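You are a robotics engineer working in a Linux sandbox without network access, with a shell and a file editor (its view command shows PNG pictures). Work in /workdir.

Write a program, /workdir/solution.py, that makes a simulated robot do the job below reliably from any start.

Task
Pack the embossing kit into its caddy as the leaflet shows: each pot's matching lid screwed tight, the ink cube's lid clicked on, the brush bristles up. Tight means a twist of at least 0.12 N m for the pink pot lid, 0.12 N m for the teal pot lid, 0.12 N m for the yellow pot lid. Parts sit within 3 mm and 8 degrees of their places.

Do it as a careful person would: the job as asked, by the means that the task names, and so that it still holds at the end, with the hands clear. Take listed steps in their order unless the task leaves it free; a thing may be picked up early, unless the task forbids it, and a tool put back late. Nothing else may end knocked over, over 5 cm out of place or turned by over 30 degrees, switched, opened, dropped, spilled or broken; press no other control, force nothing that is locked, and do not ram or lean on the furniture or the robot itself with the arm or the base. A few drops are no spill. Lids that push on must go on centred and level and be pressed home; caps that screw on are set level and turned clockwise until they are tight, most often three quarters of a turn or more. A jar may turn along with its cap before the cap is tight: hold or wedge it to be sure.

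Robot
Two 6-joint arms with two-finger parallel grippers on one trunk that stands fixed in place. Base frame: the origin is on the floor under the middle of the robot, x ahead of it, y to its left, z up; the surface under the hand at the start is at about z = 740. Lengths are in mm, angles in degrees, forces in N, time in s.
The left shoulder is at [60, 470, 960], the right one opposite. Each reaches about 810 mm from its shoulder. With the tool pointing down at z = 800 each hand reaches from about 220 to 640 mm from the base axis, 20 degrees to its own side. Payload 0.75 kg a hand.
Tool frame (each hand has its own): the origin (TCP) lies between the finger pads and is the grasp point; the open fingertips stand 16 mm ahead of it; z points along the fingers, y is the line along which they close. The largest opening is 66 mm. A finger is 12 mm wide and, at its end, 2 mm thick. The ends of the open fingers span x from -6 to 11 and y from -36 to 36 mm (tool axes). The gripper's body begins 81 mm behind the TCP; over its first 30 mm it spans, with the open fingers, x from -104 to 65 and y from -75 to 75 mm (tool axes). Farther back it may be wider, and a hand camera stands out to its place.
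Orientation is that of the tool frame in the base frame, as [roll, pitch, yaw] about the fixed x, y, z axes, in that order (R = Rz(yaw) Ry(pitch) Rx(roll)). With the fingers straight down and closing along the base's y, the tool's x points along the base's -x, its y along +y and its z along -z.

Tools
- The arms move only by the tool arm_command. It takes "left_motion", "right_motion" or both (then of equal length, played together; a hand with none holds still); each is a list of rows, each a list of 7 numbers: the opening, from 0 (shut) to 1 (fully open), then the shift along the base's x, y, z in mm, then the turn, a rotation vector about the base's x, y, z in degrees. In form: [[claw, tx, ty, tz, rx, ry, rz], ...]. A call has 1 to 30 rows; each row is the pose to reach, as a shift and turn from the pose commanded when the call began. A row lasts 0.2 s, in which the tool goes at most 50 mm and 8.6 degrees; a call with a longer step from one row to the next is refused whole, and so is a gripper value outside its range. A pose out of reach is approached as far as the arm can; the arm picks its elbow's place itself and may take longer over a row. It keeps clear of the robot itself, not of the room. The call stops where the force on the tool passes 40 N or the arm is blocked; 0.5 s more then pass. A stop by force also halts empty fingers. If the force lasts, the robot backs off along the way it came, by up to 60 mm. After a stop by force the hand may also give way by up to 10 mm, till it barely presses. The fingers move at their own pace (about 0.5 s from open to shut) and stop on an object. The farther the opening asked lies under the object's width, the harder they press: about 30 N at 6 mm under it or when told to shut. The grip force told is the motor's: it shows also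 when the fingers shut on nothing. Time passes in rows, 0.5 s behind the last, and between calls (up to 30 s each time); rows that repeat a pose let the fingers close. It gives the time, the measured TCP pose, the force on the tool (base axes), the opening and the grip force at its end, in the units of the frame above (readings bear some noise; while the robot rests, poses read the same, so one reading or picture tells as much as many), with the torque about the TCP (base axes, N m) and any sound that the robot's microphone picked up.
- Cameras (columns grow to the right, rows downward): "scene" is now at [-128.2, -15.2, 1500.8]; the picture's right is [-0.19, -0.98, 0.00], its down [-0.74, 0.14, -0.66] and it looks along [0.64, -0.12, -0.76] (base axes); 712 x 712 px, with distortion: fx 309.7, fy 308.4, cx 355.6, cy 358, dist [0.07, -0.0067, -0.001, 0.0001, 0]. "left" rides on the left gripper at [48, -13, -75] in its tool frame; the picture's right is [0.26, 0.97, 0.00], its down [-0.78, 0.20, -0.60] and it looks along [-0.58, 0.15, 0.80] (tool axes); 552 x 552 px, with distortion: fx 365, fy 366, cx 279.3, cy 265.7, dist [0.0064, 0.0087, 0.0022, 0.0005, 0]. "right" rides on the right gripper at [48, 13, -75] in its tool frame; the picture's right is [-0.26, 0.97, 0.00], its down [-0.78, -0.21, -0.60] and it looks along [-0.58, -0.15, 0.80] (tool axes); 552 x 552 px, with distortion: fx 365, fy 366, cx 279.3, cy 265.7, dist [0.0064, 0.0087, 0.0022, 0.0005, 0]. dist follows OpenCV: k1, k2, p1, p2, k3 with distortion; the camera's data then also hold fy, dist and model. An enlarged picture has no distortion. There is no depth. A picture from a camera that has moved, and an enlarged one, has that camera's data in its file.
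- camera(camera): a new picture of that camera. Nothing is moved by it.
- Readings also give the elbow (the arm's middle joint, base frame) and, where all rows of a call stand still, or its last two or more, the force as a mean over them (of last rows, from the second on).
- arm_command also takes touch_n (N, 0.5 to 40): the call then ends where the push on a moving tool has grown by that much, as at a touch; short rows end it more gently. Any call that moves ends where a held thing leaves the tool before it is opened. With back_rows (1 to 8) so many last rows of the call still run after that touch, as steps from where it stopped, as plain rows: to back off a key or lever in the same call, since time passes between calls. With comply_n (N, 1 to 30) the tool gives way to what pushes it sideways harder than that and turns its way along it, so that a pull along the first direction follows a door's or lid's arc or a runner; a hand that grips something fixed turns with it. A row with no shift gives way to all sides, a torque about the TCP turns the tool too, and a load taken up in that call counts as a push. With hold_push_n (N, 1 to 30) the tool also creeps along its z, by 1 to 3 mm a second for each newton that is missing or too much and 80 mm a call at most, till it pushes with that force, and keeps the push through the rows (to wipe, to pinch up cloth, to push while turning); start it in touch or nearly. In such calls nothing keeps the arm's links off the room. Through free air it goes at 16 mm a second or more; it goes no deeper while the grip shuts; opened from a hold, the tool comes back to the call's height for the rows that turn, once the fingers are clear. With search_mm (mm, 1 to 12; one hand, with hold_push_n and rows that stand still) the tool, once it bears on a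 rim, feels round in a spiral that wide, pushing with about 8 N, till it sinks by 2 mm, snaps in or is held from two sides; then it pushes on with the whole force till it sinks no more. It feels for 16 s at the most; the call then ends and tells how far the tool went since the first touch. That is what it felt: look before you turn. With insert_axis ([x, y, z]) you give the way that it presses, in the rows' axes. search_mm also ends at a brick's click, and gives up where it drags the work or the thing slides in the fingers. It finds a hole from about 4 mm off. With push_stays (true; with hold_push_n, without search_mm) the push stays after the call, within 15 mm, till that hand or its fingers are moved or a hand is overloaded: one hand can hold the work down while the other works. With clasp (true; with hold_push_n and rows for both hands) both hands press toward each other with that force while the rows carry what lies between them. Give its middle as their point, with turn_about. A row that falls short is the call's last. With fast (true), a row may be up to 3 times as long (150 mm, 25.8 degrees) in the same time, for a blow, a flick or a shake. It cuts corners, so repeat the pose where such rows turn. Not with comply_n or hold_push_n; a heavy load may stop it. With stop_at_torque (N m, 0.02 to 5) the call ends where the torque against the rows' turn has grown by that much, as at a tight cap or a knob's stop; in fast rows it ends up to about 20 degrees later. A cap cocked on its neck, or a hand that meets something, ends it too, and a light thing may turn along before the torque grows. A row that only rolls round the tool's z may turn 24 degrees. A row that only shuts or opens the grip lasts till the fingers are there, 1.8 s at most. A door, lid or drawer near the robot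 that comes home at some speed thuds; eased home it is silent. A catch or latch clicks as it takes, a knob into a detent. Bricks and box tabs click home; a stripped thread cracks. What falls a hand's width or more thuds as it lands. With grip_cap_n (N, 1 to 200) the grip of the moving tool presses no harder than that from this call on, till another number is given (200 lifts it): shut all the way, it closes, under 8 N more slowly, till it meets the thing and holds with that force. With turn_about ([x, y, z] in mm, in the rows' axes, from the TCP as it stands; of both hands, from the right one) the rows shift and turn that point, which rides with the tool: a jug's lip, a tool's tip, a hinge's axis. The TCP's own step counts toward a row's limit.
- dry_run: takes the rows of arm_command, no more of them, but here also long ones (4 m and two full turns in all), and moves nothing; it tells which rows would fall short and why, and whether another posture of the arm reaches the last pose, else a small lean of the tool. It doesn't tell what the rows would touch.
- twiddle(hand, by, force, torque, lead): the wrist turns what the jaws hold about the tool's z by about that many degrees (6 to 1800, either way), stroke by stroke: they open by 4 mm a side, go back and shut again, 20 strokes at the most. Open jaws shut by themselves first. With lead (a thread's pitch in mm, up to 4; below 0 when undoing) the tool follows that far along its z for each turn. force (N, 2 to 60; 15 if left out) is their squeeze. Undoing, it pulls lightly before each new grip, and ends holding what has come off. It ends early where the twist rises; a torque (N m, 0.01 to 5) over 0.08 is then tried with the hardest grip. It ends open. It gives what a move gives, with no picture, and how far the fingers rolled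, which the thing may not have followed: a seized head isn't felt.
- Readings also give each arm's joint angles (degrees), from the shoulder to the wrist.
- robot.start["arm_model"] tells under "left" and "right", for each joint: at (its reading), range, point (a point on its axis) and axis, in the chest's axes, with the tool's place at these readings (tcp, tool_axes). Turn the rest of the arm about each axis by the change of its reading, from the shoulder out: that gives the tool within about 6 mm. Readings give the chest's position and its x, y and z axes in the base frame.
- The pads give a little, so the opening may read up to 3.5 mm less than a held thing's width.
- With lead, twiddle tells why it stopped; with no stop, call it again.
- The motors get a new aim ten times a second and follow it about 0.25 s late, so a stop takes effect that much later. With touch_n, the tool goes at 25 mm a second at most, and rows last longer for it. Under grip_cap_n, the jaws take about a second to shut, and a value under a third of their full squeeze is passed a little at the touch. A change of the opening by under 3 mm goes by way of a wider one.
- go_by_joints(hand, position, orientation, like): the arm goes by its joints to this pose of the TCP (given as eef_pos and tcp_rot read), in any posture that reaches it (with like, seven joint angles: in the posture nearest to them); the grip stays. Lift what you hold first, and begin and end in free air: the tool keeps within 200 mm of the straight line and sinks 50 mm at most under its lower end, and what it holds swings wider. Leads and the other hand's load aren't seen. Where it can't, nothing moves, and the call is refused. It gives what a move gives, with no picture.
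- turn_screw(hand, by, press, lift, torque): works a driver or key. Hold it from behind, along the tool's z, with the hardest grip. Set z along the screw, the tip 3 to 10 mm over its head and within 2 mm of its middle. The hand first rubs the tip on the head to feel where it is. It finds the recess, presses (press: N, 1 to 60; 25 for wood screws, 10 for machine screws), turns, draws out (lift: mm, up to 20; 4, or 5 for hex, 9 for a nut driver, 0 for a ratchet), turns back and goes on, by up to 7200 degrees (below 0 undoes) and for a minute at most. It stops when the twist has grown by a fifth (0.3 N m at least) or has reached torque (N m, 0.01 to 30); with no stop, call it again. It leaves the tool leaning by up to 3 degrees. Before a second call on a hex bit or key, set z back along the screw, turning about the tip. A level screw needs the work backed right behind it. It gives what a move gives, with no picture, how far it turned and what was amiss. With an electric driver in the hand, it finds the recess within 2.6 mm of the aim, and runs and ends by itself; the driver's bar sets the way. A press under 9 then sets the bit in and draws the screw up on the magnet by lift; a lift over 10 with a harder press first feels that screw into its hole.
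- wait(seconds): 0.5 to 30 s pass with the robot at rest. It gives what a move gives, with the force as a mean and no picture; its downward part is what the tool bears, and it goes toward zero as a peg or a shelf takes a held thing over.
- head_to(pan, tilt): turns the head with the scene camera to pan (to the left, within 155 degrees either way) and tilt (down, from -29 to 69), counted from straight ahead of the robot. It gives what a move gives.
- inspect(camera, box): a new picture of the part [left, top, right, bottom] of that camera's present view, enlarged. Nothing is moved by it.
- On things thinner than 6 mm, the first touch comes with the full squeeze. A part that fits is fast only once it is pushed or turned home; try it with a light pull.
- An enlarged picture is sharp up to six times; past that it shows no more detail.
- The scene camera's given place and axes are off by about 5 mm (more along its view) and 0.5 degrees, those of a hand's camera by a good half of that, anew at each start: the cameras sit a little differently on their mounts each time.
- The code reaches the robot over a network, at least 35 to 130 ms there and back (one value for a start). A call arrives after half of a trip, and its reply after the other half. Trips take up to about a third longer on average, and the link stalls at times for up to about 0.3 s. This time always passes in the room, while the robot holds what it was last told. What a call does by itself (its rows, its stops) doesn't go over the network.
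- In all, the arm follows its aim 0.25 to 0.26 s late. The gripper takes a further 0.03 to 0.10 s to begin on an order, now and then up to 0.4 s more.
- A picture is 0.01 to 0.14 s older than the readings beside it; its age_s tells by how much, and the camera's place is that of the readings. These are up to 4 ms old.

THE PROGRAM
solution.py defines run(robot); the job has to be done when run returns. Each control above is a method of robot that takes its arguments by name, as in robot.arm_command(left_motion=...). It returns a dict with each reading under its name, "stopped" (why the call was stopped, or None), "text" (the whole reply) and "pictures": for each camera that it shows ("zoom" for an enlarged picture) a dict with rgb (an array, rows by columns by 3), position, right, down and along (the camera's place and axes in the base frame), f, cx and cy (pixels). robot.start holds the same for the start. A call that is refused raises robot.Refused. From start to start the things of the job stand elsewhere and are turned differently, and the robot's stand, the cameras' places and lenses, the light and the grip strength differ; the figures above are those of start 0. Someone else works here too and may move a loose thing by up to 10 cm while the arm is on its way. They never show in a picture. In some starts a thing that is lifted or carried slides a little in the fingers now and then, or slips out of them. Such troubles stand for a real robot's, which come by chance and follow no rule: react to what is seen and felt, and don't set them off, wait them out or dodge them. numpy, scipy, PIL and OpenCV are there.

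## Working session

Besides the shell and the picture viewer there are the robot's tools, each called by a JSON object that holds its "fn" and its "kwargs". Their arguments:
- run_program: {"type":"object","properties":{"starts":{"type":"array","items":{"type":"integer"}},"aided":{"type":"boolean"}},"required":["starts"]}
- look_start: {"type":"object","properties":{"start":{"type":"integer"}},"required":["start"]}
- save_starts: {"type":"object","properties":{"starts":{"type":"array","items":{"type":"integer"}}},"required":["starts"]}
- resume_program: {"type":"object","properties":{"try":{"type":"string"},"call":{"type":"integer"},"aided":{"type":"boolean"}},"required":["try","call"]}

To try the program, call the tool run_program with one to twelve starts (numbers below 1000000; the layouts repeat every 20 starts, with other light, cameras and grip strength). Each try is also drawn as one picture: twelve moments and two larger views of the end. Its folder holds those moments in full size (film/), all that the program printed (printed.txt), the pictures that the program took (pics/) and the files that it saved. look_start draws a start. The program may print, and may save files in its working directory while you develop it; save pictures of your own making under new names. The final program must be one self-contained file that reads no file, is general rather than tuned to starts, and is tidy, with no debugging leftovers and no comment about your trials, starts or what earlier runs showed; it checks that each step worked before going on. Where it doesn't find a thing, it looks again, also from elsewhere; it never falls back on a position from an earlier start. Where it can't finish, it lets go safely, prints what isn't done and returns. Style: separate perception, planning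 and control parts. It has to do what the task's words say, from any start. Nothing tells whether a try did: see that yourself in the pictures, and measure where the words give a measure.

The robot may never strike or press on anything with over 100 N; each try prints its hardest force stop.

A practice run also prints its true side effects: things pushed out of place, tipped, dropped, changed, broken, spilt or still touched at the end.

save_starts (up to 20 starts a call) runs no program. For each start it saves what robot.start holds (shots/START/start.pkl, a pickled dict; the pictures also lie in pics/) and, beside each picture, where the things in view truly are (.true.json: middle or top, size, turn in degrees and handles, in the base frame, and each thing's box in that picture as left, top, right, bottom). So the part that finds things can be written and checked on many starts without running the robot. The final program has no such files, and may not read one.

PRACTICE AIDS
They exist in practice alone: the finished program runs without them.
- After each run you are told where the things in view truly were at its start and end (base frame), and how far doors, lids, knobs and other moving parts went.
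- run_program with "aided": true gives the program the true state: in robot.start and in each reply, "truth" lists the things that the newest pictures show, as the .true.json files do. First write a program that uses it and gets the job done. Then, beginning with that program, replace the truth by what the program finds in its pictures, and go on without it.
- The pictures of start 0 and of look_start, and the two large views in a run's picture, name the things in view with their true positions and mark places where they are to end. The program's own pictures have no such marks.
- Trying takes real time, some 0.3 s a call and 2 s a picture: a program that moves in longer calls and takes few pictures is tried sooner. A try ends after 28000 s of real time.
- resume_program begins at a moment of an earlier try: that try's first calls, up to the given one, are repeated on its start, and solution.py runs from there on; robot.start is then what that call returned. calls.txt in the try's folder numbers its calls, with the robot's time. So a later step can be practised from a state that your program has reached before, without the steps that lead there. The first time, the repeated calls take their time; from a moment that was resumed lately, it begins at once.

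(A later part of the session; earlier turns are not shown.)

```bash
cd /workdir && cat src/a_base.py src/b_kin.py src/c_shapes.py
```

```text
"""Pack the embossing kit into its caddy."""
import contextlib
import copy
import itertools
import re
from collections import Counter
from typing import NamedTuple

import numpy as np
import cv2
from scipy.optimize import least_squares
from scipy.spatial.transform import Rotation

X, Y, Z = np.eye(3)
COMPASS = np.array([[np.cos(angle), np.sin(angle)] for angle in np.arange(16) * np.pi / 8])


class Setback(Exception):
    """A step went wrong; the job goes on with a new look at the table."""


def unit(v):
    v = np.asarray(v, float)
    return v / (np.linalg.norm(v, axis=-1, keepdims=True) + 1e-12)


def grid(*ranges):
    return np.array([*itertools.product(*ranges)], float)


def turn(vector):
    """Rotation matrix of a rotation vector in degrees."""
    return cv2.Rodrigues(np.radians(np.asarray(vector, float)))[0]


def turn_of(matrix):
    return Rotation.from_matrix(matrix[:3, :3]).as_rotvec(degrees=True)


def pose(position=(0, 0, 0), rotation=np.eye(3)):
    result = np.eye(4)
    result[:3, :3], result[:3, 3] = rotation, position
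    return result


def inverse(frame):
    return pose(-frame[:3, :3].T @ frame[:3, 3], frame[:3, :3].T)


def apply(frame, points):
    return np.asarray(points, float) @ frame[:3, :3].T + frame[:3, 3]


def nudged(frame, step):
    """The frame shifted by step[:3] and turned about its own origin by step[3:], in outer axes."""
    step = np.r_[step, np.zeros(6 - len(step))]
    return pose(frame[:3, 3] + step[:3], turn(step[3:]) @ frame[:3, :3])


def step_between(start, goal):
    """The step for which nudged(start, step) is the goal."""
    return np.r_[goal[:3, 3] - start[:3, 3], turn_of(goal[:3, :3] @ start[:3, :3].T)]


def about(point, vector):
    """The motion that turns about a point."""
    return pose(point, turn(vector)) @ pose(-point)


def lean(frame):
    """The angle between a frame's z axis and the vertical."""
    return np.degrees(np.arccos(np.clip(frame[2, 2], -1, 1)))


# ---------------------------------------------------------------- kinematics

FLANGE = np.array([[0.0, 0, 1], [0, 1, 0], [-1, 0, 0]])     # tool axes when the arm points straight ahead


class Chain:
    """An arm with a spherical wrist. Angles count the same way round for both arms."""

    def __init__(self, model, chest):
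        points = np.array(model["point"]) + chest
        self.shoulder = points[1]
        upper = points[3] - points[1]
        self.upper = np.linalg.norm(upper)
        self.fore = np.linalg.norm(points[5] - points[3])
        self.hand = np.linalg.norm(np.array(model["tcp"]) + chest - points[5])
        outward = np.cross(model["axis"][1], Z)
        self.crook = np.degrees(np.arctan2(upper @ outward, upper[2])) - model["at"][1]

    def links(self, q):
        """The joints' axes, a point on each, and the tool's pose."""
        rotation, axes = np.eye(3), []
        for axis, angle in zip((Z, Y, Y, X, Y, X), q - np.array([0, 0, 90, 0, 0, 0])):
            axes.append(rotation @ axis)
            rotation = rotation @ turn(axis * angle)
        elbow = self.shoulder + turn(axes[1] * (q[1] + self.crook)) @ Z * self.upper
        wrist = elbow + axes[3] * self.fore
        points = [self.shoulder, self.shoulder, elbow, wrist, wrist, wrist]
        return np.array(axes), np.array(points), pose(wrist + axes[5] * self.hand, rotation @ FLANGE)

    def forward(self, q):
        return self.links(q)[2]

    def solve(self, frame, reserve=0.2):
        """Joint angles for a tool pose, with the elbow up, the wrist bent down and some reach in reserve."""
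        x, y, z = frame[:3, 3] - frame[:3, 2] * self.hand - self.shoulder
        span = np.clip(np.linalg.norm([x, y, z]), 50, self.upper + self.fore - reserve)
        at_shoulder = np.arccos((self.upper ** 2 + span ** 2 - self.fore ** 2) / (2 * self.upper * span))
        at_wrist = np.arccos((self.fore ** 2 + span ** 2 - self.upper ** 2) / (2 * self.fore * span))
        rise = np.arctan2(z, np.hypot(x, y))
        waist, lift, pitch = np.degrees([np.arctan2(y, x), np.pi / 2 - rise - at_shoulder, at_wrist - rise])
        lift -= self.crook
        rest = (turn(Z * waist) @ turn(Y * pitch)).T @ frame[:3, :3] @ FLANGE.T
        wrist = [np.arctan2(rest[1, 0], -rest[2, 0]), np.arccos(np.clip(rest[0, 0], -1, 1)),
                 np.arctan2(rest[0, 1], rest[0, 2])]
        return np.r_[waist, lift, pitch - lift + 90, np.degrees(wrist)]

    def slopes(self, q, point):
        """Shift of a point of the tool and turn of the tool per degree of each joint."""
        axes, points, tool = self.links(q)
        return np.r_[np.radians(np.cross(axes, apply(tool, point) - points)).T, axes.T]


def pose_read(reply, side):
    rotation = Rotation.from_euler("xyz", reply[f"{side}_tcp_rot"], degrees=True)
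    return pose(reply[f"{side}_eef_pos"], rotation.as_matrix())


def pose_of_camera(picture):
    axes = np.array([picture["right"], picture["down"], picture["along"]]).T
    return pose(picture["position"], Rotation.from_matrix(axes).as_matrix())


class ArmModel:
    """Where tool and hand camera truly are at given joint readings."""

    ERROR_SIZES = np.array([1.2, 0.7, 0.7, 3, 3, 4] + [12, 12, 3] + [3] * 3 + [0.4] * 3)

    def __init__(self, start, side):
        self.side = side
        self.chain = Chain(start["arm_model"][side], np.array(start["chest position"]))
        self.mount = inverse(pose_read(start, side)) @ pose_of_camera(start["pictures"][side])
        self.errors = np.zeros(15)      # of the joints' zeros, the shoulder's place and the camera's mount

    def tool(self, q):
        return nudged(self.chain.forward(q + self.errors[:6]), self.errors[6:9])

    def camera(self, q):
        return self.tool(q) @ nudged(self.mount, self.errors[9:])

    def joints(self, tool):
        return self.chain.solve(nudged(tool, -self.errors[6:9]), 4) - self.errors[:6]

    def joints_for_shift(self, q, point, shift, joints, facing=None):
        """Joint angles that shift a point of the tool with some joints only, turning the tool least."""
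        q, weights = q.copy(), np.array([10, 10, 10, 1, 1, 3])
        place = apply(self.tool(q), point) + shift
        facing = self.tool(q) if facing is None else facing
        for _ in range(3):
            miss = np.r_[place - apply(self.tool(q), point), step_between(self.tool(q), facing)[3:]]
            slopes = self.chain.slopes(q + self.errors[:6], point)[:, joints]
            q[joints] += np.linalg.lstsq(slopes * weights[:, None], miss * weights, rcond=None)[0]
        return q


# ---------------------------------------------------------------- perception: what the things look like

TABLE = 740.0
OPENING = 66.0
OTHER, PINK, TEAL, YELLOW, BLACK, WHITE, GREY, BROWN, RED, WOOD, SLATE, UNSEEN = range(12)
POWDERS = {"pink": PINK, "teal": TEAL, "yellow": YELLOW}

# The mix of red, green and blue that rises at an edge of each colour; all zero stands for any change.
ANY_CHANGE, BRIGHTER = np.zeros(3), np.ones(3) / 3
RISING = {PINK: (0.6, -1, 0.4), TEAL: (-1, 0.5, 0.5), YELLOW: (-0.3, 1.3, -1), BLACK: -BRIGHTER,
          WHITE: (0, 0.3, 0.7), BROWN: -BRIGHTER, RED: (0.9, -1.2, 0), WOOD: (1, 0, -1), SLATE: (-1, 0, 1)}

# How a colour that is seen (column) bears out a colour that is expected (row).
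BEARS_OUT = 2 * np.eye(12) - 1
BEARS_OUT[:, UNSEEN] = BEARS_OUT[OTHER] = 0
BEARS_OUT[[BLACK, SLATE], GREY] = 0
BEARS_OUT[np.ix_([PINK, TEAL, YELLOW], [WHITE, GREY, BLACK])] = 0.2, 0.2, 0
BEARS_OUT[WHITE, GREY] = 0.7
BEARS_OUT[GREY, WHITE] = 1
BEARS_OUT[GREY, [SLATE, WOOD]] = BEARS_OUT[BROWN, [BLACK, RED]] = 0
BEARS_OUT[RED, BROWN] = 0.7
BEARS_OUT[YELLOW, WOOD] = BEARS_OUT[PINK, BROWN] = 0


def edge(points, tangents, inward, rising, weight=1.0):
    """Rows of edge samples: place, direction, the way in which a colour mix rises, that mix, and a weight."""
    rows = np.empty((len(points), 13))
    rows[:, :3], rows[:, 3:6], rows[:, 6:9], rows[:, 9:12], rows[:, 12] = points, tangents, inward, rising, weight
    return rows


def spread_over(low, high, spacing):
    count = max(1, round((high - low) / spacing))
    return low + (np.arange(count) + 0.5) / count * (high - low)


class Solid:
    """An upright cylinder (given one width) or box (given two) between two heights."""

    def __init__(self, width, low, high, colour=OTHER, at=(0, 0), top=None, weight=1.0):
        self.round = np.isscalar(width)
        self.half = np.r_[np.broadcast_to(width, 2), high - low] / 2
        self.centre = np.r_[at, (low + high) / 2]
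        self.colour, self.top, self.weight = colour, top or colour, weight
        self.spacing = max(2.2, self.half[:2].max() / 18)
        self.corners = self.contour()
        following = np.roll(self.corners, -1, 0)
        self.rim, self.tangents = (self.corners + following) / 2, unit(following - self.corners)
        self.outward = np.cross(self.tangents, Z)

    def contour(self):
        if self.round:
            angle = spread_over(0, 2 * np.pi, self.spacing / self.half[0])
            return np.c_[np.cos(angle), np.sin(angle), 0 * angle] * self.half[0]
        corners = np.array([[1, 1, 0], [-1, 1, 0], [-1, -1, 0], [1, -1, 0], [1, 1, 0]]) * self.half
        return np.vstack([np.linspace(a, b, int(np.linalg.norm(b - a) / self.spacing) + 1, endpoint=False)
                          for a, b in zip(corners, corners[1:])])

    def distance(self, points):
        local = np.abs(points - self.centre)
        if self.round:
            local = np.stack([np.hypot(local[..., 0], local[..., 1]), local[..., 2]], -1)
        beyond = local - self.half[-local.shape[-1]:]
        return np.sqrt(np.sum(np.maximum(beyond, 0) ** 2, -1)) + np.minimum(beyond.max(-1), 0)

    def blocks(self, points, eye, margin=0.0):
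        """Which of the points it hides from the eye, when widened by a margin."""
        start, way = points - self.centre, eye - points + 1e-9
        half = self.half + [margin, margin, 0]
        near, far = np.sort([(-half - start) / way, (half - start) / way], 0)
        if self.round:
            a, b, c = (np.sum(u[:, :2] * v[:, :2], 1) for u, v in ((way, way), (start, way), (start, start)))
            root = np.sqrt(np.maximum(b * b - a * (c - half[0] ** 2), 0))
            near[:, :2], far[:, :2] = ((-b - root) / a)[:, None], ((-b + root) / a)[:, None]
        return far.min(1) > np.maximum(near.max(1), 1e-5)

    def side_faces(self, eye):
        return np.sum((eye - self.centre - self.rim) * self.outward, 1) > 0

    def top_edge(self, rising, weight):
        return edge(self.centre + self.rim + Z * self.half, self.tangents, -self.outward, rising, weight)

    def edges(self, eye):
        """Samples along its outline and creases as the eye sees them."""
        faces, rows = self.side_faces(eye), []
        side = RISING.get(self.colour, ANY_CHANGE)
        for normal, colour in ((Z, self.top), (-Z, self.colour)):
            points = self.centre + self.rim + normal * self.half
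            if (eye - points[0]) @ normal > 0:
                rows.append(edge(points, self.tangents, -self.outward, RISING.get(colour, ANY_CHANGE), self.weight))
                if colour == self.colour and self.half[2] > 1:
                    rows[-1][faces, 9:] = np.r_[ANY_CHANGE, 0.3 * self.weight]
            elif self.half[2] > 1:
                rows.append(edge(points, self.tangents, -normal, side, self.weight)[faces])
        if self.half[2] > 1:
            heights = spread_over(-self.half[2], self.half[2], self.spacing)[:, None] * Z
            rows += [edge(self.centre + corner + heights, Z, -unit(corner), side, self.weight)
                     for corner in self.corners[faces != np.roll(faces, 1)]]
        return np.vstack(rows + [np.empty((0, 13))])

    def skin(self, spacing):
        """Rows of samples of its surface: place, normal and colour."""
        contour = self.corners[:, :2].astype(np.float32)
        spots = grid(*(spread_over(-half, half, spacing) for half in self.half[:2]))
        inside = [(x, y, 0) for x, y in spots if cv2.pointPolygonTest(contour, (x, y), True) > 0.6]
        rows = [np.r_[point + normal * self.half, normal, colour]
                for normal, colour in ((Z, self.top), (-Z, self.colour)) for point in inside]
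        if self.half[2] > spacing / 4:
            rows += [np.r_[self.rim[i] + z * Z, self.outward[i], self.colour]
                     for i in spread_over(0, len(self.rim), spacing / self.spacing).astype(int)
                     for z in spread_over(-self.half[2], self.half[2], spacing)]
        return np.reshape(rows, (-1, 7)) + np.r_[self.centre, np.zeros(4)]

    def cage(self):
        """Points on its two rims and round its middle."""
        return np.vstack([self.centre + self.corners + share * Z * self.half for share in (-1, 0, 1)])


class Flower(Solid):
    """The eight petals printed on the ink cube's lid."""

    def contour(self):
        angle = np.arange(64) * np.pi / 32
        radius = self.half[0] * np.tile([1, 0.96, 0.87, 0.75, 0.62, 0.75, 0.87, 0.96], 8)
        return np.c_[np.cos(angle), np.sin(angle), 0 * angle] * radius[:, None]


class Thing:
    """A thing on the table: the solids that are seen, those that are touched, and its believed pose."""

    def __init__(self, name, solids, hull=None):
        self.name, self.solids, self.hull = name, solids, hull or solids[:1]
        self.height = max(solid.centre[2] + solid.half[2] for solid in self.hull)
        for solid in {*self.solids, *self.hull}:
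            solid.centre[2] -= self.height / 2
        self.colour, self.round, self.breadth = solids[0].top, self.hull[0].round, 2 * self.hull[0].half[0]
        self.cage = np.vstack([solid.cage() for solid in self.hull])
        self.radius = np.linalg.norm(self.cage, axis=1).max()
        self.skins = [solid.skin(1.5 * solids[0].spacing) for solid in solids]
        self.frame = None

    def distance(self, points):
        local = apply(inverse(self.frame), points)
        return np.min([solid.distance(local) for solid in self.hull], 0)

    def blocks(self, points, eye):
        local, eye = apply(inverse(self.frame), points + Z), apply(inverse(self.frame), eye)
        return np.any([solid.blocks(local, eye, 1.5) for solid in self.solids], 0)

    def unhidden(self, groups, eye):
        """Of each solid's samples, those that the thing's other solids leave in view."""
        for solid, rows in zip(self.solids, groups):
            for other in self.solids:
                if other is not solid:
                    rows = rows[~other.blocks(rows[:, :3], eye)]
            yield rows

    def edges(self, eye):
        rows = np.vstack([*self.unhidden([solid.edges(eye) for solid in self.solids], eye)])
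        return rows[rows[:, 12] > 0]

    def skin(self, eye):
        facing = [rows[np.sum((eye - rows[:, :3]) * rows[:, 3:6], 1) > 0] for rows in self.skins]
        return np.vstack([*self.unhidden(facing, eye)])

    def resting(self, spot, attitude):
        return pose(spot - Z * (self.cage @ attitude[2]).min(), attitude)

    def attitudes(self):
        """The ways in which it may be found turned."""
        return [turn(Z * yaw) for yaw in range(0, 180, 10)]

    def fallen_attitudes(self):
        return []


class Leaflet(Thing):
    LEAN = 63

    def __init__(self):
        super().__init__("leaflet", [Solid((297, 420), 0, 1.5, WHITE)])

    def attitudes(self):
        return [turn(Z * yaw) @ turn(-Y * self.LEAN) for yaw in range(-40, 41, 10)]


class Caddy(Thing):
    FLOOR = -4.0
    WELLS = {PINK: (-70, 31), TEAL: (0, 31), YELLOW: (70, 31)}
    POCKET, BRUSH_HOLE = (-36, -33), (70, -33)

    def __init__(self):
        super().__init__("caddy", [Solid((216, 130), 0, 22, WOOD, weight=0.7),
                                   Solid((56.4, 30.4), 22, 22.5, WHITE, (24, -35.05), weight=0.7)])
        holes = [(41.5, at) for at in self.WELLS.values()]
        holes += [(np.full(2, 41.6), self.POCKET), (14.6, self.BRUSH_HOLE)]
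        self.throats = [Solid(width, self.FLOOR, 9.7, at=at) for width, at in holes]
        self.mouths = [Solid(width + 0.8, 10.9, 11, at=at) for width, at in holes]
        self.spots = [Solid(31.6, self.FLOOR, self.FLOOR + 0.6, colour, at) for colour, at in self.WELLS.items()]

    def edges(self, eye):
        rows = [super().edges(eye)]
        rows += [hole.top_edge(-BRIGHTER, 0.4)[~hole.side_faces(eye)] for hole in self.throats]
        rows += [hole.top_edge(-BRIGHTER, 0.4)[hole.side_faces(eye)] for hole in self.mouths]
        for spot, mouth in zip(self.spots, self.mouths):
            ring = spot.top_edge(RISING[spot.colour], 1)
            rows.append(ring[mouth.blocks(ring[:, :3], eye, -2)])
        return np.vstack(rows)

    def attitudes(self):
        return [turn(Z * yaw) for yaw in range(0, 360, 15)]


class Part(Thing):
    """A part of the kit. It belongs with its foot at a place of the caddy, perhaps on top of another part."""

    def __init__(self, name, solids, hull, place, entry, grip, bite=4.4, pitch=0, under=None):
        super().__init__(name, solids, hull)
        self.place, self.under = np.array(place) + Z * self.height / 2, under
        self.foot = -Z * self.height / 2
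        self.entry = entry                      # how far above its place it meets the rim
        self.grip = self.foot + Z * grip        # where it is held
        self.bite = bite                        # how far the fingertips reach past that
        self.pitch = pitch                      # the slant at which it is best held
        self.width = 2 * min(self.hull, key=lambda solid: solid.distance(self.grip)).half[1]
        self.likes = [pose(rotation=turn(Z * yaw)) for yaw in range(0, 360, 15 if self.round else 90)]
        self.fastened = False                   # of a lid: whether it is screwed tight or clicked on
        self.turned = 0                         # of a screw lid: how far it has been turned on its pot

    def attitudes(self):
        return [turn(Z * yaw) for yaw in range(0, 1 if self.round else 90, 10)]

    def fallen_attitudes(self):
        tips = [180 * Y, *(np.r_[17 * bearing, 0] for bearing in COMPASS[::2])]
        return ([turn(tip) @ attitude for tip in tips for attitude in self.attitudes()[::2]]
                + [turn(Z * yaw) @ turn(Y * 90) for yaw in range(0, 360, 15)])

    def nearest_like(self, frame, other):
        """Of the poses in which it looks as it does in this one, that which is nearest to another."""
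        return max((frame @ like for like in self.likes), key=lambda same: np.sum(same[:3, :3] * other[:3, :3]))


def make_pot(name, colour):
    solids = [Solid(37.3, 3.4, 36, colour, weight=0.5), Solid(32, 36, 47, colour, weight=0.4),
              Solid(35.5, 47.6, 47.9, GREY, weight=0.6), Solid(26.1, 47.9, 48, colour, weight=1.5)]
    pot = Part(f"{name} pot", solids, [Solid(40, 0, 38), Solid(36, 38, 48)],
               (*Caddy.WELLS[colour], Caddy.FLOOR), entry=15, grip=25, bite=7.4)
    beside_label = np.abs(pot.skins[0][:, 2]) > 8
    pot.skins[0] = pot.skins[0][beside_label]
    return pot


def make_lid(name, pot):
    return Part(f"{name} lid", [Solid(42.6, 0.7, 11.5, pot.colour)], [Solid(43, 0, 12)],
                (*Caddy.WELLS[pot.colour], Caddy.FLOOR + 39), entry=9, grip=5.5, under=pot)


def make_cube():
    solids = [Solid((39, 39), 0, 23, BLACK), Solid((36.6, 36.6), 23, 26.3, BLACK),
              Solid((32.5, 32.5), 26.3, 28.4, WHITE, weight=1.5)]
    return Part("ink cube", solids, solids, (*Caddy.POCKET, Caddy.FLOOR), entry=15, grip=17)


def make_cube_lid(cube):
    solids = [Solid((40.6, 40.6), 0, 12, GREY, top=WHITE), Flower(27.7, 12, 12.1, BLACK)]
    return Part("ink cube lid", solids, None, (*Caddy.POCKET, Caddy.FLOOR + 22), entry=7, grip=5.5, under=cube)


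def make_brush():
    solids = [Solid(13.3, 0, 59, BROWN), Solid(13.9, 59, 76, GREY, weight=0.5),
              Solid(16, 76, 94, WOOD, weight=0), Solid(10, 94, 99, WOOD, weight=0)]
    return Part("brush", solids, solids, (*Caddy.BRUSH_HOLE, Caddy.FLOOR), entry=15, grip=68, pitch=30)


FINGERTIP = 15.4


def finger_corners(gap, side, length=35.4):
    """The corners of a finger's wedge in the tool frame: four at the tip, four farther back."""
    tip = np.array([[-1.6, 0, FINGERTIP], [8.4, 0, FINGERTIP], [8.4, 1.2, FINGERTIP], [-1.6, 1.2, FINGERTIP]])
    root = np.array([[-13.8, 3.2, -20], [12, 3.2, -20], [15.7, 15.9, -20], [-13.8, 15.9, -20]])
    return (np.vstack([tip, tip + (root - tip) * length / 35.4]) + Y * gap / 2) * [1, side, 1]


def finger_edges(gap, eye):
    """Samples along the outlines of both fingers."""
    faces = [(0, 1, 2, 3), (0, 1, 5, 4), (1, 2, 6, 5), (2, 3, 7, 6), (3, 0, 4, 7)]
    rows = []
    for side in (1, -1):
        corners, seen = finger_corners(gap, side), {}
        for face in faces:
            a, b, c, d = corners[list(face)]
            normal, middle = np.cross(c - a, d - b), (a + b + c + d) / 4
            seen[face] = (normal @ (middle - corners.mean(0))) * (normal @ (eye - middle)) > 0
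        for one, other in itertools.combinations(faces, 2):
            if set(one) & set(other) and seen[one] != seen[other]:
                a, b = corners[list(set(one) & set(other))]
                shares = spread_over(0.05, 0.95, 1.5 / np.linalg.norm(b - a))[:, None]
                rows.append(edge(a + shares * (b - a), unit(b - a), unit(corners.mean(0) - (a + b) / 2), -BRIGHTER))
    return np.vstack(rows)
```

```bash
cd /workdir && cat src/e_eyes.py src/f_hand.py dev.py
```

```text
# ---------------------------------------------------------------- perception: the table and what is on it

class World:
    """What is believed to be where."""

    def __init__(self):
        self.platform = Thing("robot's platform", [Solid((430, 1250), 0, 95)])
        self.platform.frame = pose([-35, 0, TABLE + 47.5])
        self.board = Thing("board", [Solid((300, 720), 8.9, 9, SLATE)], [Solid((300, 720), 0, 9)])
        self.leaflet, self.caddy = Leaflet(), Caddy()
        basket = [Solid((180, 140), 50, 75, TEAL, weight=0), Solid((292, 224), 0, 50, WHITE)]
        self.basket = Thing("basket", basket, [Solid((300, 230), 0, 50), Solid(140, 50, 115)])
        self.stand = Thing("brush stand", [Solid((48, 48), 0, 22, RED), Solid(8, 22, 50, weight=0)])
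        self.pots = [make_pot(name, colour) for name, colour in POWDERS.items()]
        self.lids = [make_lid(name, pot) for name, pot in zip(POWDERS, self.pots)]
        self.cube, self.brush = make_cube(), make_brush()
        self.cube_lid = make_cube_lid(self.cube)
        self.parts = [*self.pots, *self.lids, self.cube, self.cube_lid, self.brush]
        self.things = [self.platform, self.board, self.leaflet, self.basket, self.caddy, self.stand, *self.parts]

    def besides(self, *things):
        return [thing for thing in self.things if thing not in things and thing.frame is not None]

    def distance(self, points, *ignored, table=True):
        """From each point to the table or the nearest thing on it, up to a hand's width."""
        flat = np.reshape(points, (-1, 3))
        nearest = np.minimum(flat[:, 2] - TABLE * table, 110)
        for thing in self.besides(*ignored):
            near = np.sum((flat - thing.frame[:3, 3]) ** 2, 1) < (thing.radius + nearest) ** 2
            if near.any():
                nearest[near] = np.minimum(nearest[near], thing.distance(flat[near]))
        return nearest.reshape(np.shape(points)[:-1])

    def ground(self, points, thing):
        """The height at which a thing would rest under each point."""
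        height = np.full(np.shape(points)[:-1], TABLE)
        bases = [self.board, self.caddy] if thing in self.parts else [self.board] * (thing in (self.caddy, self.stand))
        for base in bases:
            over = np.all(np.abs(apply(inverse(base.frame), points))[..., :2] < base.hull[0].half[:2], -1)
            height[over] = base.frame[2, 3] + base.height / 2
        return height

    def move(self, thing, frame):
        """Give a thing a new pose; the caddy takes along what sits in it."""
        if thing is self.caddy:
            for part in [*filter(self.sits, self.parts)]:
                part.frame = frame @ inverse(thing.frame) @ part.frame
        thing.frame = frame

    def shift_caddy_under(self, part):
        """Let the caddy follow a part that is known to sit in it."""
        frame = part.frame
        self.move(self.caddy, nudged(self.caddy.frame, step_between(self.place_of(part), frame)[:2]))
        part.frame = frame

    def place_of(self, part):
        return self.caddy.frame @ pose(part.place)

    def sockets(self, thing):
        """The poses in which something holds the thing upright."""
        sockets = []
        if thing in self.parts and self.caddy.frame is not None and (not thing.under or self.sits(thing.under)):
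            sockets.append(self.place_of(thing))
        if thing is self.brush and self.stand.frame is not None:
            sockets.append(self.stand.frame @ pose(Z * (thing.height / 2 - 6.5)))
        return sockets

    def sits(self, part):
        """Whether a part is at its place, or a lid ready to be fastened there."""
        if part.frame is None or self.caddy.frame is None:
            return False
        off = inverse(part.nearest_like(self.place_of(part), part.frame)) @ part.frame
        angle = lean(off) if part.round else np.linalg.norm(turn_of(off))
        return np.hypot(*off[:2, 3]) < 3 and angle < 6 and abs(off[2, 3]) < (7 if part.under else 3)

    def settle(self, thing, fit):
        """Correct a fit by the knowledge that the thing stands in a socket or rests on the ground."""
        play = spread_of([1, 1, 3], [2, 2, 50 if thing.round else 2])
        for socket in self.sockets(thing):
            socket = thing.nearest_like(socket, fit.frame)
            miss = step_between(fit.frame, socket)
            if miss @ np.linalg.solve(fit.spread + play, miss) < 20:
                fit.frame, fit.credit = fuse(fit.frame, fit.spread, socket, play), 0.22
                return fit
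        sizes, axes = np.linalg.eigh(fit.spread[:3, :3])
        level = levelled(fit.frame, thing.round)
        flat = np.linalg.norm(step_between(fit.frame, level)) < np.clip(180 / thing.radius, 1.5, 6)
        frame = level if flat else fit.frame
        steps = np.arange(-90, 90, 0.25)
        points = apply(frame, thing.cage[::3]) + steps[:, None, None] * axes[:, 2]
        gaps = np.min(points[..., 2] - self.ground(points, thing), 1)
        costs = np.where(gaps > 4, 16, gaps ** 2) + steps ** 2 / sizes[2]
        best = np.argmin(costs)
        if gaps[best] < 4:
            rest = nudged(frame, steps[best] * axes[:, 2] - gaps[best] * Z)
            fit.frame = fuse(fit.frame, fit.spread, rest, LYING_FLAT if flat else spread_of([50, 50, 2], 50))
        fit.doubt = costs[best] / 150
        fit.credit = 0.12 * self.bears(thing, fit.frame) + 0.06 * fit.frame[2, 2] + 0.04 * flat
        return fit

    def bears(self, thing, frame):
        """Whether a thing in this pose is propped up on all sides."""
        points = apply(frame, thing.cage)
        props = points[self.distance(points, thing) < 2.5] - frame[:3, 3]
        return len(props) > 0 and (props[:, :2] @ COMPASS.T).max(0).min() > 3


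LYING_FLAT = spread_of([50, 50, 0.5], [0.2, 0.2, 50])
UPRIGHT = spread_of([50, 50, 0.1], [0.05, 0.05, 20])


def levelled(frame, rolls=False):
    """The frame turned to lie flat on its lowest face, or on its side if it rolls."""
    upmost = max([*frame[:3, :3].T, *-frame[:3, :3].T], key=lambda axis: axis[2])
    if rolls and abs(frame[2, 2]) < 0.7:
        upmost = unit(Z - frame[2, 2] * frame[:3, 2])
    return nudged(frame, np.r_[0, 0, 0, np.degrees(np.cross(upmost, Z))])


def search(world, view, thing, attitudes, beyond=200):
    """Rough poses of a thing that may be anywhere in a view."""
    cell = min(1.5 * thing.radius, 130)
    spots = grid(np.arange(beyond, 850, cell), np.arange(-750, 550, cell), [TABLE])
    spots[:, 2] = world.ground(spots, thing)
    known = [apply(other.frame, other.cage) for other in world.besides(thing, world.board, world.caddy)]
    return likely_poses(view.without(known), thing, attitudes, spots, cell)


def best_fit(world, view, thing, guesses, leeway, rival=None):
    """The most credible fit near any of some poses, each tried both freely tilted and lying flat."""
    others, fits = world.besides(thing, world.board), [rival or Fit(None)]
    for guess in guesses:
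        free = fit_thing(view, thing, guess, others, leeway)
        flat = fit_thing(view, thing, levelled(guess, thing.round), others, leeway, spread_of(12, [1, 1, 12]),
                         [levelled(free.frame, thing.round)], width=3)
        fits += [world.settle(thing, fit) for fit in (flat, free) if fit.support]
    return max(fits, key=lambda fit: fit.merit)


def find(world, view, thing):
    """The pose of a thing, where it is expected or else anywhere in the view; None if it isn't seen."""
    fit = best_fit(world, view, thing, [thing.frame] * (thing.frame is not None) + world.sockets(thing), 6)
    fit.credit += 0.05
    for attitudes in (thing.attitudes(), thing.fallen_attitudes()):
        if fit.merit < 0.92:
            fit = best_fit(world, view, thing, search(world, view, thing, attitudes), 3 + thing.radius / 6, fit)
    return fit.frame if fit.quality > FOUND else None


def square_around(view, points, margin=4):
    """The square part of a picture that holds these points."""
    pixels, size = view.pixels(points), len(view.rgb)
    low, high = np.clip([pixels.min(0) - margin, pixels.max(0) + margin], 0, size)
    side = int(np.clip((high - low).max(), size / 6, size))
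    left, top = np.clip((low + high - side) / 2, 0, size - side).astype(int).tolist()
    return [left, top, left + side, top + side]


def stitched(tiles):
    """One picture from enlarged parts of the same camera's view."""
    focal = np.mean([tile["f"] for tile in tiles])
    corners = np.array([(np.array([[0], [len(tile["rgb"])]]) - [tile["cx"], tile["cy"]]) * focal / tile["f"]
                        for tile in tiles])
    centre = -corners[:, 0].min(0)
    width, height = (corners[:, 1].max(0) + centre).astype(int).tolist()
    rgb = np.zeros((height, width, 3), np.uint8)
    for tile, corner in zip(tiles, corners[:, 0]):
        cv2.warpAffine(np.ascontiguousarray(tile["rgb"]), np.c_[np.eye(2) * focal / tile["f"], corner + centre],
                       (width, height), rgb, borderMode=cv2.BORDER_TRANSPARENT)
    return dict(rgb=rgb, f=focal, cx=centre[0], cy=centre[1])


def balance_on_board(view, world):
    """The gains with which a picture shows the board, which covers most of the work area, in its usual colour."""
    board = world.board
    if board.frame is None:
        seen = view.rgb_at(grid(range(300, 600, 10), range(-450, 350, 10), [TABLE]))
    else:
        bare = in_view(view, board.frame, board.skin(Z * 1000), world.besides(board))
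        seen = view.rgb_at(apply(board.frame, bare[:, :3]))
    return view.gain * BOARD_RGB / np.median(seen, 0) if len(seen) > 15 else view.gain


class HeadCamera:
    """Finds and follows all things from above, while the arms are out of the way."""

    def __init__(self, robot, world):
        self.robot, self.world = robot, world
        picture = robot.start["pictures"]["scene"]
        self.wide = View(picture, pose_of_camera(picture))
        self.gain = np.ones(3)

    def picture(self, *areas):
        return stitched([self.robot.inspect(camera="scene", box=square_around(self.wide, area))["pictures"]["zoom"]
                         for area in areas])

    def view(self, picture):
        platform = self.world.platform
        return View(picture, self.wide.frame, self.gain).without([apply(platform.frame, platform.cage)])

    def find_large(self, view, thing, beyond=0):
        """Find one of the large things, which the black arms may partly hide, beyond some distance ahead."""
        world, view = self.world, view.without_black()
        fits = [fit_thing(view, thing, guess, world.besides(thing, world.board), 30, UPRIGHT)
                for guess in search(world, view, thing, thing.attitudes(), beyond)]
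        best = max(fits, key=lambda fit: fit.support * fit.shown + 0.2 * fit.likeness, default=Fit(None))
        if best.support > 0.5:
            thing.frame = best.frame

    def look_round(self):
        """Find the large things, in a picture of the whole table."""
        world, picture = self.world, self.picture(grid((300, 850), (-750, 550), (TABLE, 800)))
        for _ in range(2):
            self.gain = balance_on_board(self.view(picture), world)
            self.find_large(self.view(picture), world.board)
        if world.board.frame is None:
            raise Setback("the board is not to be seen")
        self.level(self.look_closely())
        view = self.view(picture)
        for thing in (world.leaflet, world.basket):
            self.find_large(view, thing, beyond=world.board.frame[0, 3] + 150)

    def look_closely(self):
        """A sharp view of the board and the table round it."""
        x, y = self.world.board.frame[:2, 3]
        return self.view(self.picture(*(grid((x - 170, x + 260), (y + at - 175, y + at + 175), [TABLE + 20])
                                        for at in (-350, 350, 0))))

    def level(self, view):
        """Correct the camera's pose so that it sees the board lie flat on the table."""
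        board = self.world.board
        seen = fit_thing(view, board, board.frame, self.world.besides(board), 10).frame
        camera = nudged(view.frame, step_between(seen, levelled(seen)))
        board.frame = camera @ inverse(view.frame) @ seen
        rise = Z * (TABLE + board.height / 2 - board.frame[2, 3])
        board.frame = nudged(board.frame, rise)
        self.wide.frame = nudged(camera, rise)

    def find_caddy(self, view):
        frame = find(self.world, view.without_black(), self.world.caddy)
        if frame is None:
            raise Setback("the caddy is not to be seen")
        self.world.move(self.world.caddy, frame)

    def survey(self):
        """Bring the poses of the caddy and the parts up to date."""
        world, view = self.world, self.look_closely()
        self.find_caddy(view)
        things = [world.stand, *world.parts[::-1]]
        for _ in range(2):
            for thing in things:
                if not any(part.under is thing and (part.fastened or world.sits(part)) for part in world.parts):
                    thing.frame = find(world, view, thing)
            things = [thing for thing in things if thing.frame is None]


class HandCamera:
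    """Measures the things near a hand, and by the caddy and the fingers where that hand truly is."""

    def __init__(self, robot, world, model):
        self.robot, self.world, self.model = robot, world, model
        self.gains, self.sightings = [], []
        self.view = self.joints = self.gap = None

    @property
    def tool(self):
        return self.model.tool(self.joints)

    def look(self, gap):
        side = self.model.side
        picture = self.robot.camera(camera=side)["pictures"][side]
        self.joints, self.gap = self.model.chain.solve(pose_of_camera(picture) @ inverse(self.model.mount)), gap
        self.view = View(picture, self.model.camera(self.joints), np.median(self.gains or [np.ones(3)], 0))

    def clear_view(self, *clouds):
        """The last view without the fingers and without other clouds of points in the tool frame."""
        fingers = [finger_corners(self.gap, side, 70) for side in (1, -1)]
        return self.view.without([apply(self.tool, points) for points in (*fingers, *clouds)], 3)

    def measure(self, thing, load=None):
        """Bring the pose of a thing in the last view up to date."""
        world, view = self.world, self.clear_view(*([load.cage] if load else []))
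        if thing is world.caddy:
            fit = fit_thing(view, thing, thing.frame, world.besides(thing, world.board), 6,
                            spread_of([5, 5, 1], [0.3, 0.3, 2]))
        else:
            fit = best_fit(world, view, thing, [thing.frame], 10)
        if fit.support < 0.5 or fit.likeness < 0:
            raise Setback(f"the {thing.name} is not where it was")
        world.move(thing, fit.frame)

    def grasp_on(self, load):
        """The tool's pose in the frame of the part that it holds, as the last view shows it."""
        view, expected = self.clear_view().placed(inverse(self.tool) @ self.view.frame), inverse(load.grasp)
        pivoted = [about(PADS, Y * angle) @ expected for angle in range(-32, 33, 4)]
        fits = [fit_thing(view, load.part, expected, [], 1, BETWEEN_FINGERS, width=2),
                fit_thing(view, load.part, expected, [], 8, BETWEEN_FINGERS, pivoted, width=4),
                *(fit_thing(view, load.part, start, [], 8, BETWEEN_FINGERS) for start in pivoted[2::3])]
        fits[0].credit, fits[1].credit = 0.04, 0.02
        fit = max(fits, key=lambda fit: fit.support + fit.credit)
        if fit.support < 0.45:
            raise Setback(f"the {load.part.name} is not to be made out in the hand")
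        return inverse(fuse(fit.frame, fit.spread, squared_up(fit.frame, load.part), BETWEEN_FINGERS))

    def calibrate(self):
        """Improve the arm's model by the fingers and the caddy in the last view; tells whether both were seen."""
        view, caddy = self.view, self.world.caddy
        edges = finger_edges(self.gap, apply(inverse(self.tool), view.eye))
        fingers = fit_edges(view, lambda _: edges, best_shifted(view, [self.tool], edges, 36), self.tool,
                            spread_of(5, 0.05), 6)
        if fingers.support < 0.5:
            return False
        self.learn(fingers.frame, fingers.spread + spread_of(0.2, 20), self.model.tool)
        rolls = [nudged(caddy.frame, np.r_[0, 0, 0, roll * view.frame[:3, 2]]) for roll in (-10, -5, 5, 10)]
        seen = fit_thing(self.clear_view(), caddy, caddy.frame, self.world.besides(caddy, self.world.board), 50,
                         spread_of(40, 10), rolls)
        if seen.support < 0.7:
            return False
        self.learn(seen.frame, seen.spread, lambda _: caddy.frame)
        self.gains.append(balance_on_board(self.clear_view(), self.world))
        return True

    def learn(self, seen, spread, truth):
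        """Fit the model's errors to all sightings, with one more of a frame whose true pose is known."""
        model = self.model
        weights = np.linalg.inv(np.linalg.cholesky(spread))
        self.sightings.append((self.joints, inverse(self.view.frame) @ seen, weights, truth))

        def misfit(errors):
            model.errors = errors * model.ERROR_SIZES
            return np.r_[errors, self.misses().ravel()]

        misfit(least_squares(misfit, model.errors / model.ERROR_SIZES, loss="soft_l1", f_scale=3, max_nfev=40).x)
        self.view = self.view.placed(model.camera(self.joints))

    def misses(self):
        """How far each sighting is from what the model makes of it, in standard deviations."""
        return np.array([weights @ step_between(self.model.camera(q) @ seen, truth(q))
                         for q, seen, weights, truth in self.sightings])


PADS = np.array([3.4, 0, 10])
BETWEEN_FINGERS = spread_of([6, 0.5, 6], [1, 12, 1])


def squared_up(frame, part):
    """The pose in the tool frame that a part takes when the fingers close on it."""
    across = max([*frame[:3, :2].T, *-frame[:3, :2].T], key=lambda axis: axis[1])
    if part.round:
        across = unit(Y - frame[1, 2] * frame[:3, 2])
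    return nudged(frame, np.r_[-frame[1, 3] * Y, np.degrees(np.cross(across, Y))])


# ======== development harness (not part of the final program)
import pickle, time as _time, traceback, base64
np.set_printoptions(precision=2,suppress=True,linewidth=220)
TN={'caddy':'kit caddy','board':'embossing kit project board','leaflet':'embossing kit leaflet','basket':'shirt basket','brush stand':'brush stand','brush':'dusting brush','ink cube':'mini ink cube','ink cube lid':'ink cube lid'}
for _c in POWDERS: TN[_c+' pot']=_c+' powder pot'; TN[_c+' lid']=_c+' pot lid'
class G: FITS=None; rec=None; depth=0; LOG=None; job=None; save=True; hook=None; stop_steps=None; resume=None
def log(*a): print(f'[{G.rec.n:4d} {G.rec.clock:6.1f}]'+'  '*G.depth,*a,file=G.LOG,flush=True)
class Rec:
    def __init__(s,robot):
        s.r=robot; s.start=robot.start; s.Refused=robot.Refused; s.n=0; s.truth={}; s.f=open('rec.pkl','wb') if G.save else None; s.clock=0; G.rec=s; s.note('start',{},robot.start)
    def note(s,name,kw,r):
        for t in r.get('truth',[]): s.truth[t['name']]=t
        s.clock=r.get('clock',s.clock)
        if s.f:
            d=dict(r); d['pictures']={k:dict(p,rgb=None) for k,p in r.get('pictures',{}).items()}
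            pickle.dump((name,kw,d),s.f); s.f.flush()
        extra=[l for l in r['text'].split('\n') if not l.startswith(('stops so','clock','left_','right_','chest','head','left joints','right joints'))]
        if name not in('camera','inspect','start') and extra: log('>>',extra)
    def __getattr__(s,name):
        def call(**kw):
            s.n+=1
            try: r=getattr(s.r,name)(**kw)
            except s.Refused as e:
                if s.f: pickle.dump((name,kw,{'refused':str(e),'pictures':{}}),s.f)
                raise
            s.note(name,kw,r); return r
        return call
def tru(thing):
    t=G.rec.truth.get(TN.get(thing.name))
    return t and (np.array(t['centre']),t['yaw'],t['tilt'])
def in_caddy(thing):
    t,c=tru(thing),tru(G.job.world.caddy)
    if not t or not c: return None
    return turn(-Z*c[1])@(t[0]-c[0])
def err(thing,frame=None):
    frame=thing.frame if frame is None else frame
    if frame is None: return 'None'
    t=tru(thing); s=f'at {frame[:3,3].round(1)} lean {lean(frame):.1f}'
    if not t: return s
    if thing is G.job.world.caddy or G.job.world.caddy.frame is None: return s+f' yaw {np.degrees(np.arctan2(frame[1,0],frame[0,0])):.1f} TRUE {t}'
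    return s+f' ERR {(apply(inverse(G.job.world.caddy.frame),frame[:3,3])-in_caddy(thing)).round(1)} tilt {t[2]}'
def show(v):
    if isinstance(v,Thing): return v.name
    if isinstance(v,Hold): return f'Hold({v.part.name},{v.reach.model.side},pitch {np.degrees(np.arctan2(v.grasp[2,0],-v.grasp[2,2])):.0f},cost {v.cost:.1f})'
    if isinstance(v,Stroke): return f'Stroke({v.reach.model.side} pitch {np.degrees(np.arctan2(v.start[2,0],-v.start[2,2])):.0f} angle {v.angle})'
    if isinstance(v,Hand): return v.arm.side
    if isinstance(v,np.ndarray): return f'<{v[:3,3].round(1)} lean {lean(v):.0f}>' if v.shape==(4,4) else str(v.round(2)) if v.size<8 else f'array{v.shape}'
    if isinstance(v,float): return f'{v:.3f}'
    if isinstance(v,(tuple,list)): return '('+', '.join(map(show,v[:4]))+')'
    return str(v)[:40]
def trace(cls,name,after=None,quiet=False):
    f=getattr(cls,name)
    def g(self,*a,**k):
        if not quiet: log(name,getattr(self,'side',show(self) if isinstance(self,Hand) else ''),*map(show,a))
        G.depth+=1; t=_time.process_time()
        try: r=f(self,*a,**k)
        except Setback as e:
            if not hasattr(e,'told'): e.told=1; log('!!',name,e)
            raise
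        finally: G.depth-=1
        if after: log('  =',name,after(self,r,*a),f'({_time.process_time()-t:.1f}s)')
        if G.hook: G.hook(name,self,r,*a)
        return r
    setattr(cls,name,g)
def state(job):
    return dict(things={t.name:(t.frame,{k:v for k,v in vars(t).items() if k in('fastened','turned')}) for t in job.world.things},head=(job.head.wide.frame,job.head.gain),
        hands=[(h.arm.model.errors,h.arm.command,h.arm.opening,h.arm.anchored,h.camera.gains,h.calibrated,h.origin,h.load and (h.load.part.name,h.load.grasp)) for h in job.hands],
        replies=[dict(h.arm.reply,pictures={}) for h in job.hands],
        start={k:({c:dict(p,rgb=p['rgb'].shape) for c,p in v.items()} if k=='pictures' else v) for k,v in job.robot.start.items()})
def restore(robot,st):
    now=robot.start
    robot.start=dict(st['start'],pictures={c:dict(p,rgb=np.full(p['rgb'],100,'u1')) for c,p in st['start']['pictures'].items()})
    job=Job(robot); named={t.name:t for t in job.world.things}
    for n,(f,d) in st['things'].items(): named[n].frame=f; vars(named[n]).update(d); 'loose' in d and vars(named[n]).update(fastened=bool(named[n].under) and not d['loose'])
    job.head.wide.frame,job.head.gain=st['head']
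    for h,s in zip(job.hands,st['hands']):
        h.arm.model.errors,h.arm.command,h.arm.opening,h.arm.anchored,h.camera.gains,h.calibrated,h.origin,l=s; h.arm.reply=now
        h.load=l and Hold(named[l[0]],h.reach,l[1])
    for h,r in zip(job.hands,st.get('replies',[])): h.arm.reply=r
    return job
def instrument():
    global fit_thing
    ft=fit_thing
    def fit_thing(*a,**k):
        G.fit=ft(*a,**k); G.fits.append(G.fit); del G.fits[:-12]; return G.fit
    G.fits=[]
    fq=lambda f:f'sup {f.support:.2f} like {f.likeness:.2f} shown {f.shown:.2f} doubt {f.doubt:.2f}'
    for n in('carry','carry_on','fasten','hunt'): trace(Job,n)
    for n in('calibrate','pick','put','hover','click_on','screw_on','put_back'): trace(Hand,n)
    trace(Hand,'go',lambda s,r,q:f'{s.arm.side} q {q.round(0)} miss {(s.arm.joints-q).round(2)}',True)
    trace(Hand,'come_down',lambda s,r,g,*a:f'miss {step_between(g,s.arm.tool).round(1)}',True)
    trace(Arm,'grip',lambda s,r,o:f'gap {s.gap} force {s.reading("gripper_force")}',True)
    trace(Hand,'let_go',lambda s,r,p:f'true {tru(p)} in caddy {in_caddy(p)}'+(f' rel {(tru(p.under)[1]-tru(p)[1])%360} turned {p.turned}' if p.under and tru(p) else ''),True)
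    trace(Arm,'meets_torque',lambda s,r,*a:f'{r}',True)
    trace(Arm,'home_in',lambda s,r,g,p,t:f'miss {(apply(s.tool,p)-apply(g,p)).round(2)}',True)
    trace(Arm,'lower',lambda s,r,g,p,*a:f'{a} left {r:.1f} miss {(apply(s.tool,p)-apply(g,p)).round(2)} turn {step_between(g,s.tool)[3:].round(1)} F {s.reading("ft_force")}',True)
    trace(Arm,'press',lambda s,r,p,f,*a:f'{f:.1f} at {apply(s.tool,p).round(1)} F {s.reading("ft_force")} M {s.reading("moment")} q {s.joints.round(0)}',True)
    trace(HandCamera,'measure',lambda s,r,t,*a:f'{t.name} {fq(G.fit)} {err(t)}',True)
    trace(HandCamera,'grasp_on',lambda s,r,l:f'change {step_between(inverse(l.grasp),inverse(r)).round(1)} sup {[round(float(f.support),2) for f in G.fits[-7:]]} {err(l.part,s.tool@inverse(r))}',True)
    trace(HandCamera,'calibrate',lambda s,r:f'{r} {fq(G.fit)} errors {s.model.errors.round(1)} worst {np.abs(s.misses()).max() if s.sightings else 0:.1f}',True)
    trace(HeadCamera,'survey',lambda s,r:''.join(f'\n{"":20}{t.name:13} {"sits" if t in s.world.parts and s.world.sits(t) else "    "} {err(t)}' for t in [s.world.caddy,s.world.stand,*s.world.parts]),True)
    def keep(name):
        f=getattr(HandCamera,name)
        def g(self,*a):
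            if G.FITS: pickle.dump((name,G.rec.n,self.model.side,self.gap,getattr(a[0],'name',None),state(G.job),dict(G.rec.truth)),G.FITS); G.FITS.flush()
            return f(self,*a)
        setattr(HandCamera,name,g)
    keep('measure'); keep('grasp_on')
    step=Job.step
    def step2(self):
        if G.save: pickle.dump(state(self),open(f'state_{G.rec.n}.pkl','wb'))
        if G.stop_steps is not None:
            G.stop_steps-=1
            if G.stop_steps<0: return False
        log('STEP'); return step(self)
    Job.step=step2
def run(robot):
    G.LOG=G.LOG or open('log.txt','w'); G.FITS=open('fits.pkl','wb'); instrument(); rec=Rec(robot)
    try:
        G.job=restore(rec,pickle.loads(base64.b64decode(G.resume))) if G.resume else Job(rec)
        G.job.run()
    except Exception:
        log(traceback.format_exc()); print(traceback.format_exc()[-700:])
    print('calls',rec.n,'clock',rec.clock,'cpu',round(_time.process_time()))
```

{"fn": "run_program", "kwargs": {"starts": [13], "aided": true}}

```text
start 13: the program ran to its end; ended at 1042 s after 585 calls; force stops 0; side effects: none; picture: runs/027_start13/film.png
truly, at the start (base frame, mm): kit caddy middle [392.0, -27.0, 760.0], turned 63.0 degrees; pink powder pot middle [340.0, 238.0, 773.0], turned 127.0 degrees; teal powder pot middle [540.0, 236.0, 773.0], turned -179.0 degrees; yellow powder pot middle [556.0, 323.0, 773.0], turned 79.0 degrees; mini ink cube middle [329.0, 176.0, 763.0], turned 87.0 degrees; dusting brush middle [455.0, -347.0, 803.0], turned 90.0 degrees; pink pot lid middle [540.0, -58.0, 755.0], turned 98.0 degrees; teal pot lid middle [599.0, -298.0, 753.0], turned 22.0 degrees; yellow pot lid middle [322.0, -259.0, 755.0], turned 35.0 degrees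; ink cube lid middle [450.0, -261.0, 755.0], turned -169.0 degrees; embossing kit project board middle [438.0, -32.0, 744.0], turned -90.0 degrees; brush stand middle [455.0, -347.0, 760.0], turned -90.0 degrees
truly, at the end (base frame, mm): kit caddy middle [392.0, -27.0, 760.0], turned 63.0 degrees; pink powder pot middle [333.0, -76.0, 780.0], turned 82.0 degrees; teal powder pot middle [364.0, -13.0, 780.0], turned 47.0 degrees; yellow powder pot middle [396.0, 49.0, 780.0], turned -7.0 degrees; mini ink cube middle [405.0, -74.0, 770.0], turned -117.0 degrees; dusting brush middle [453.0, 21.0, 805.0], turned -177.0 degrees; pink pot lid middle [333.0, -76.0, 801.0], turned -140.0 degrees; teal pot lid middle [364.0, -13.0, 801.0], turned 174.0 degrees; yellow pot lid middle [396.0, 49.0, 801.0], turned 150.0 degrees; ink cube lid middle [405.0, -74.0, 784.0], turned 152.0 degrees; brush stand middle [455.0, -347.0, 760.0], turned -90.0 degrees
Setback: the ink cube is not where it was
Setback: the hand has no room at the ink cube
The kit is packed.
calls 585 clock 1041.6 cpu 55
```

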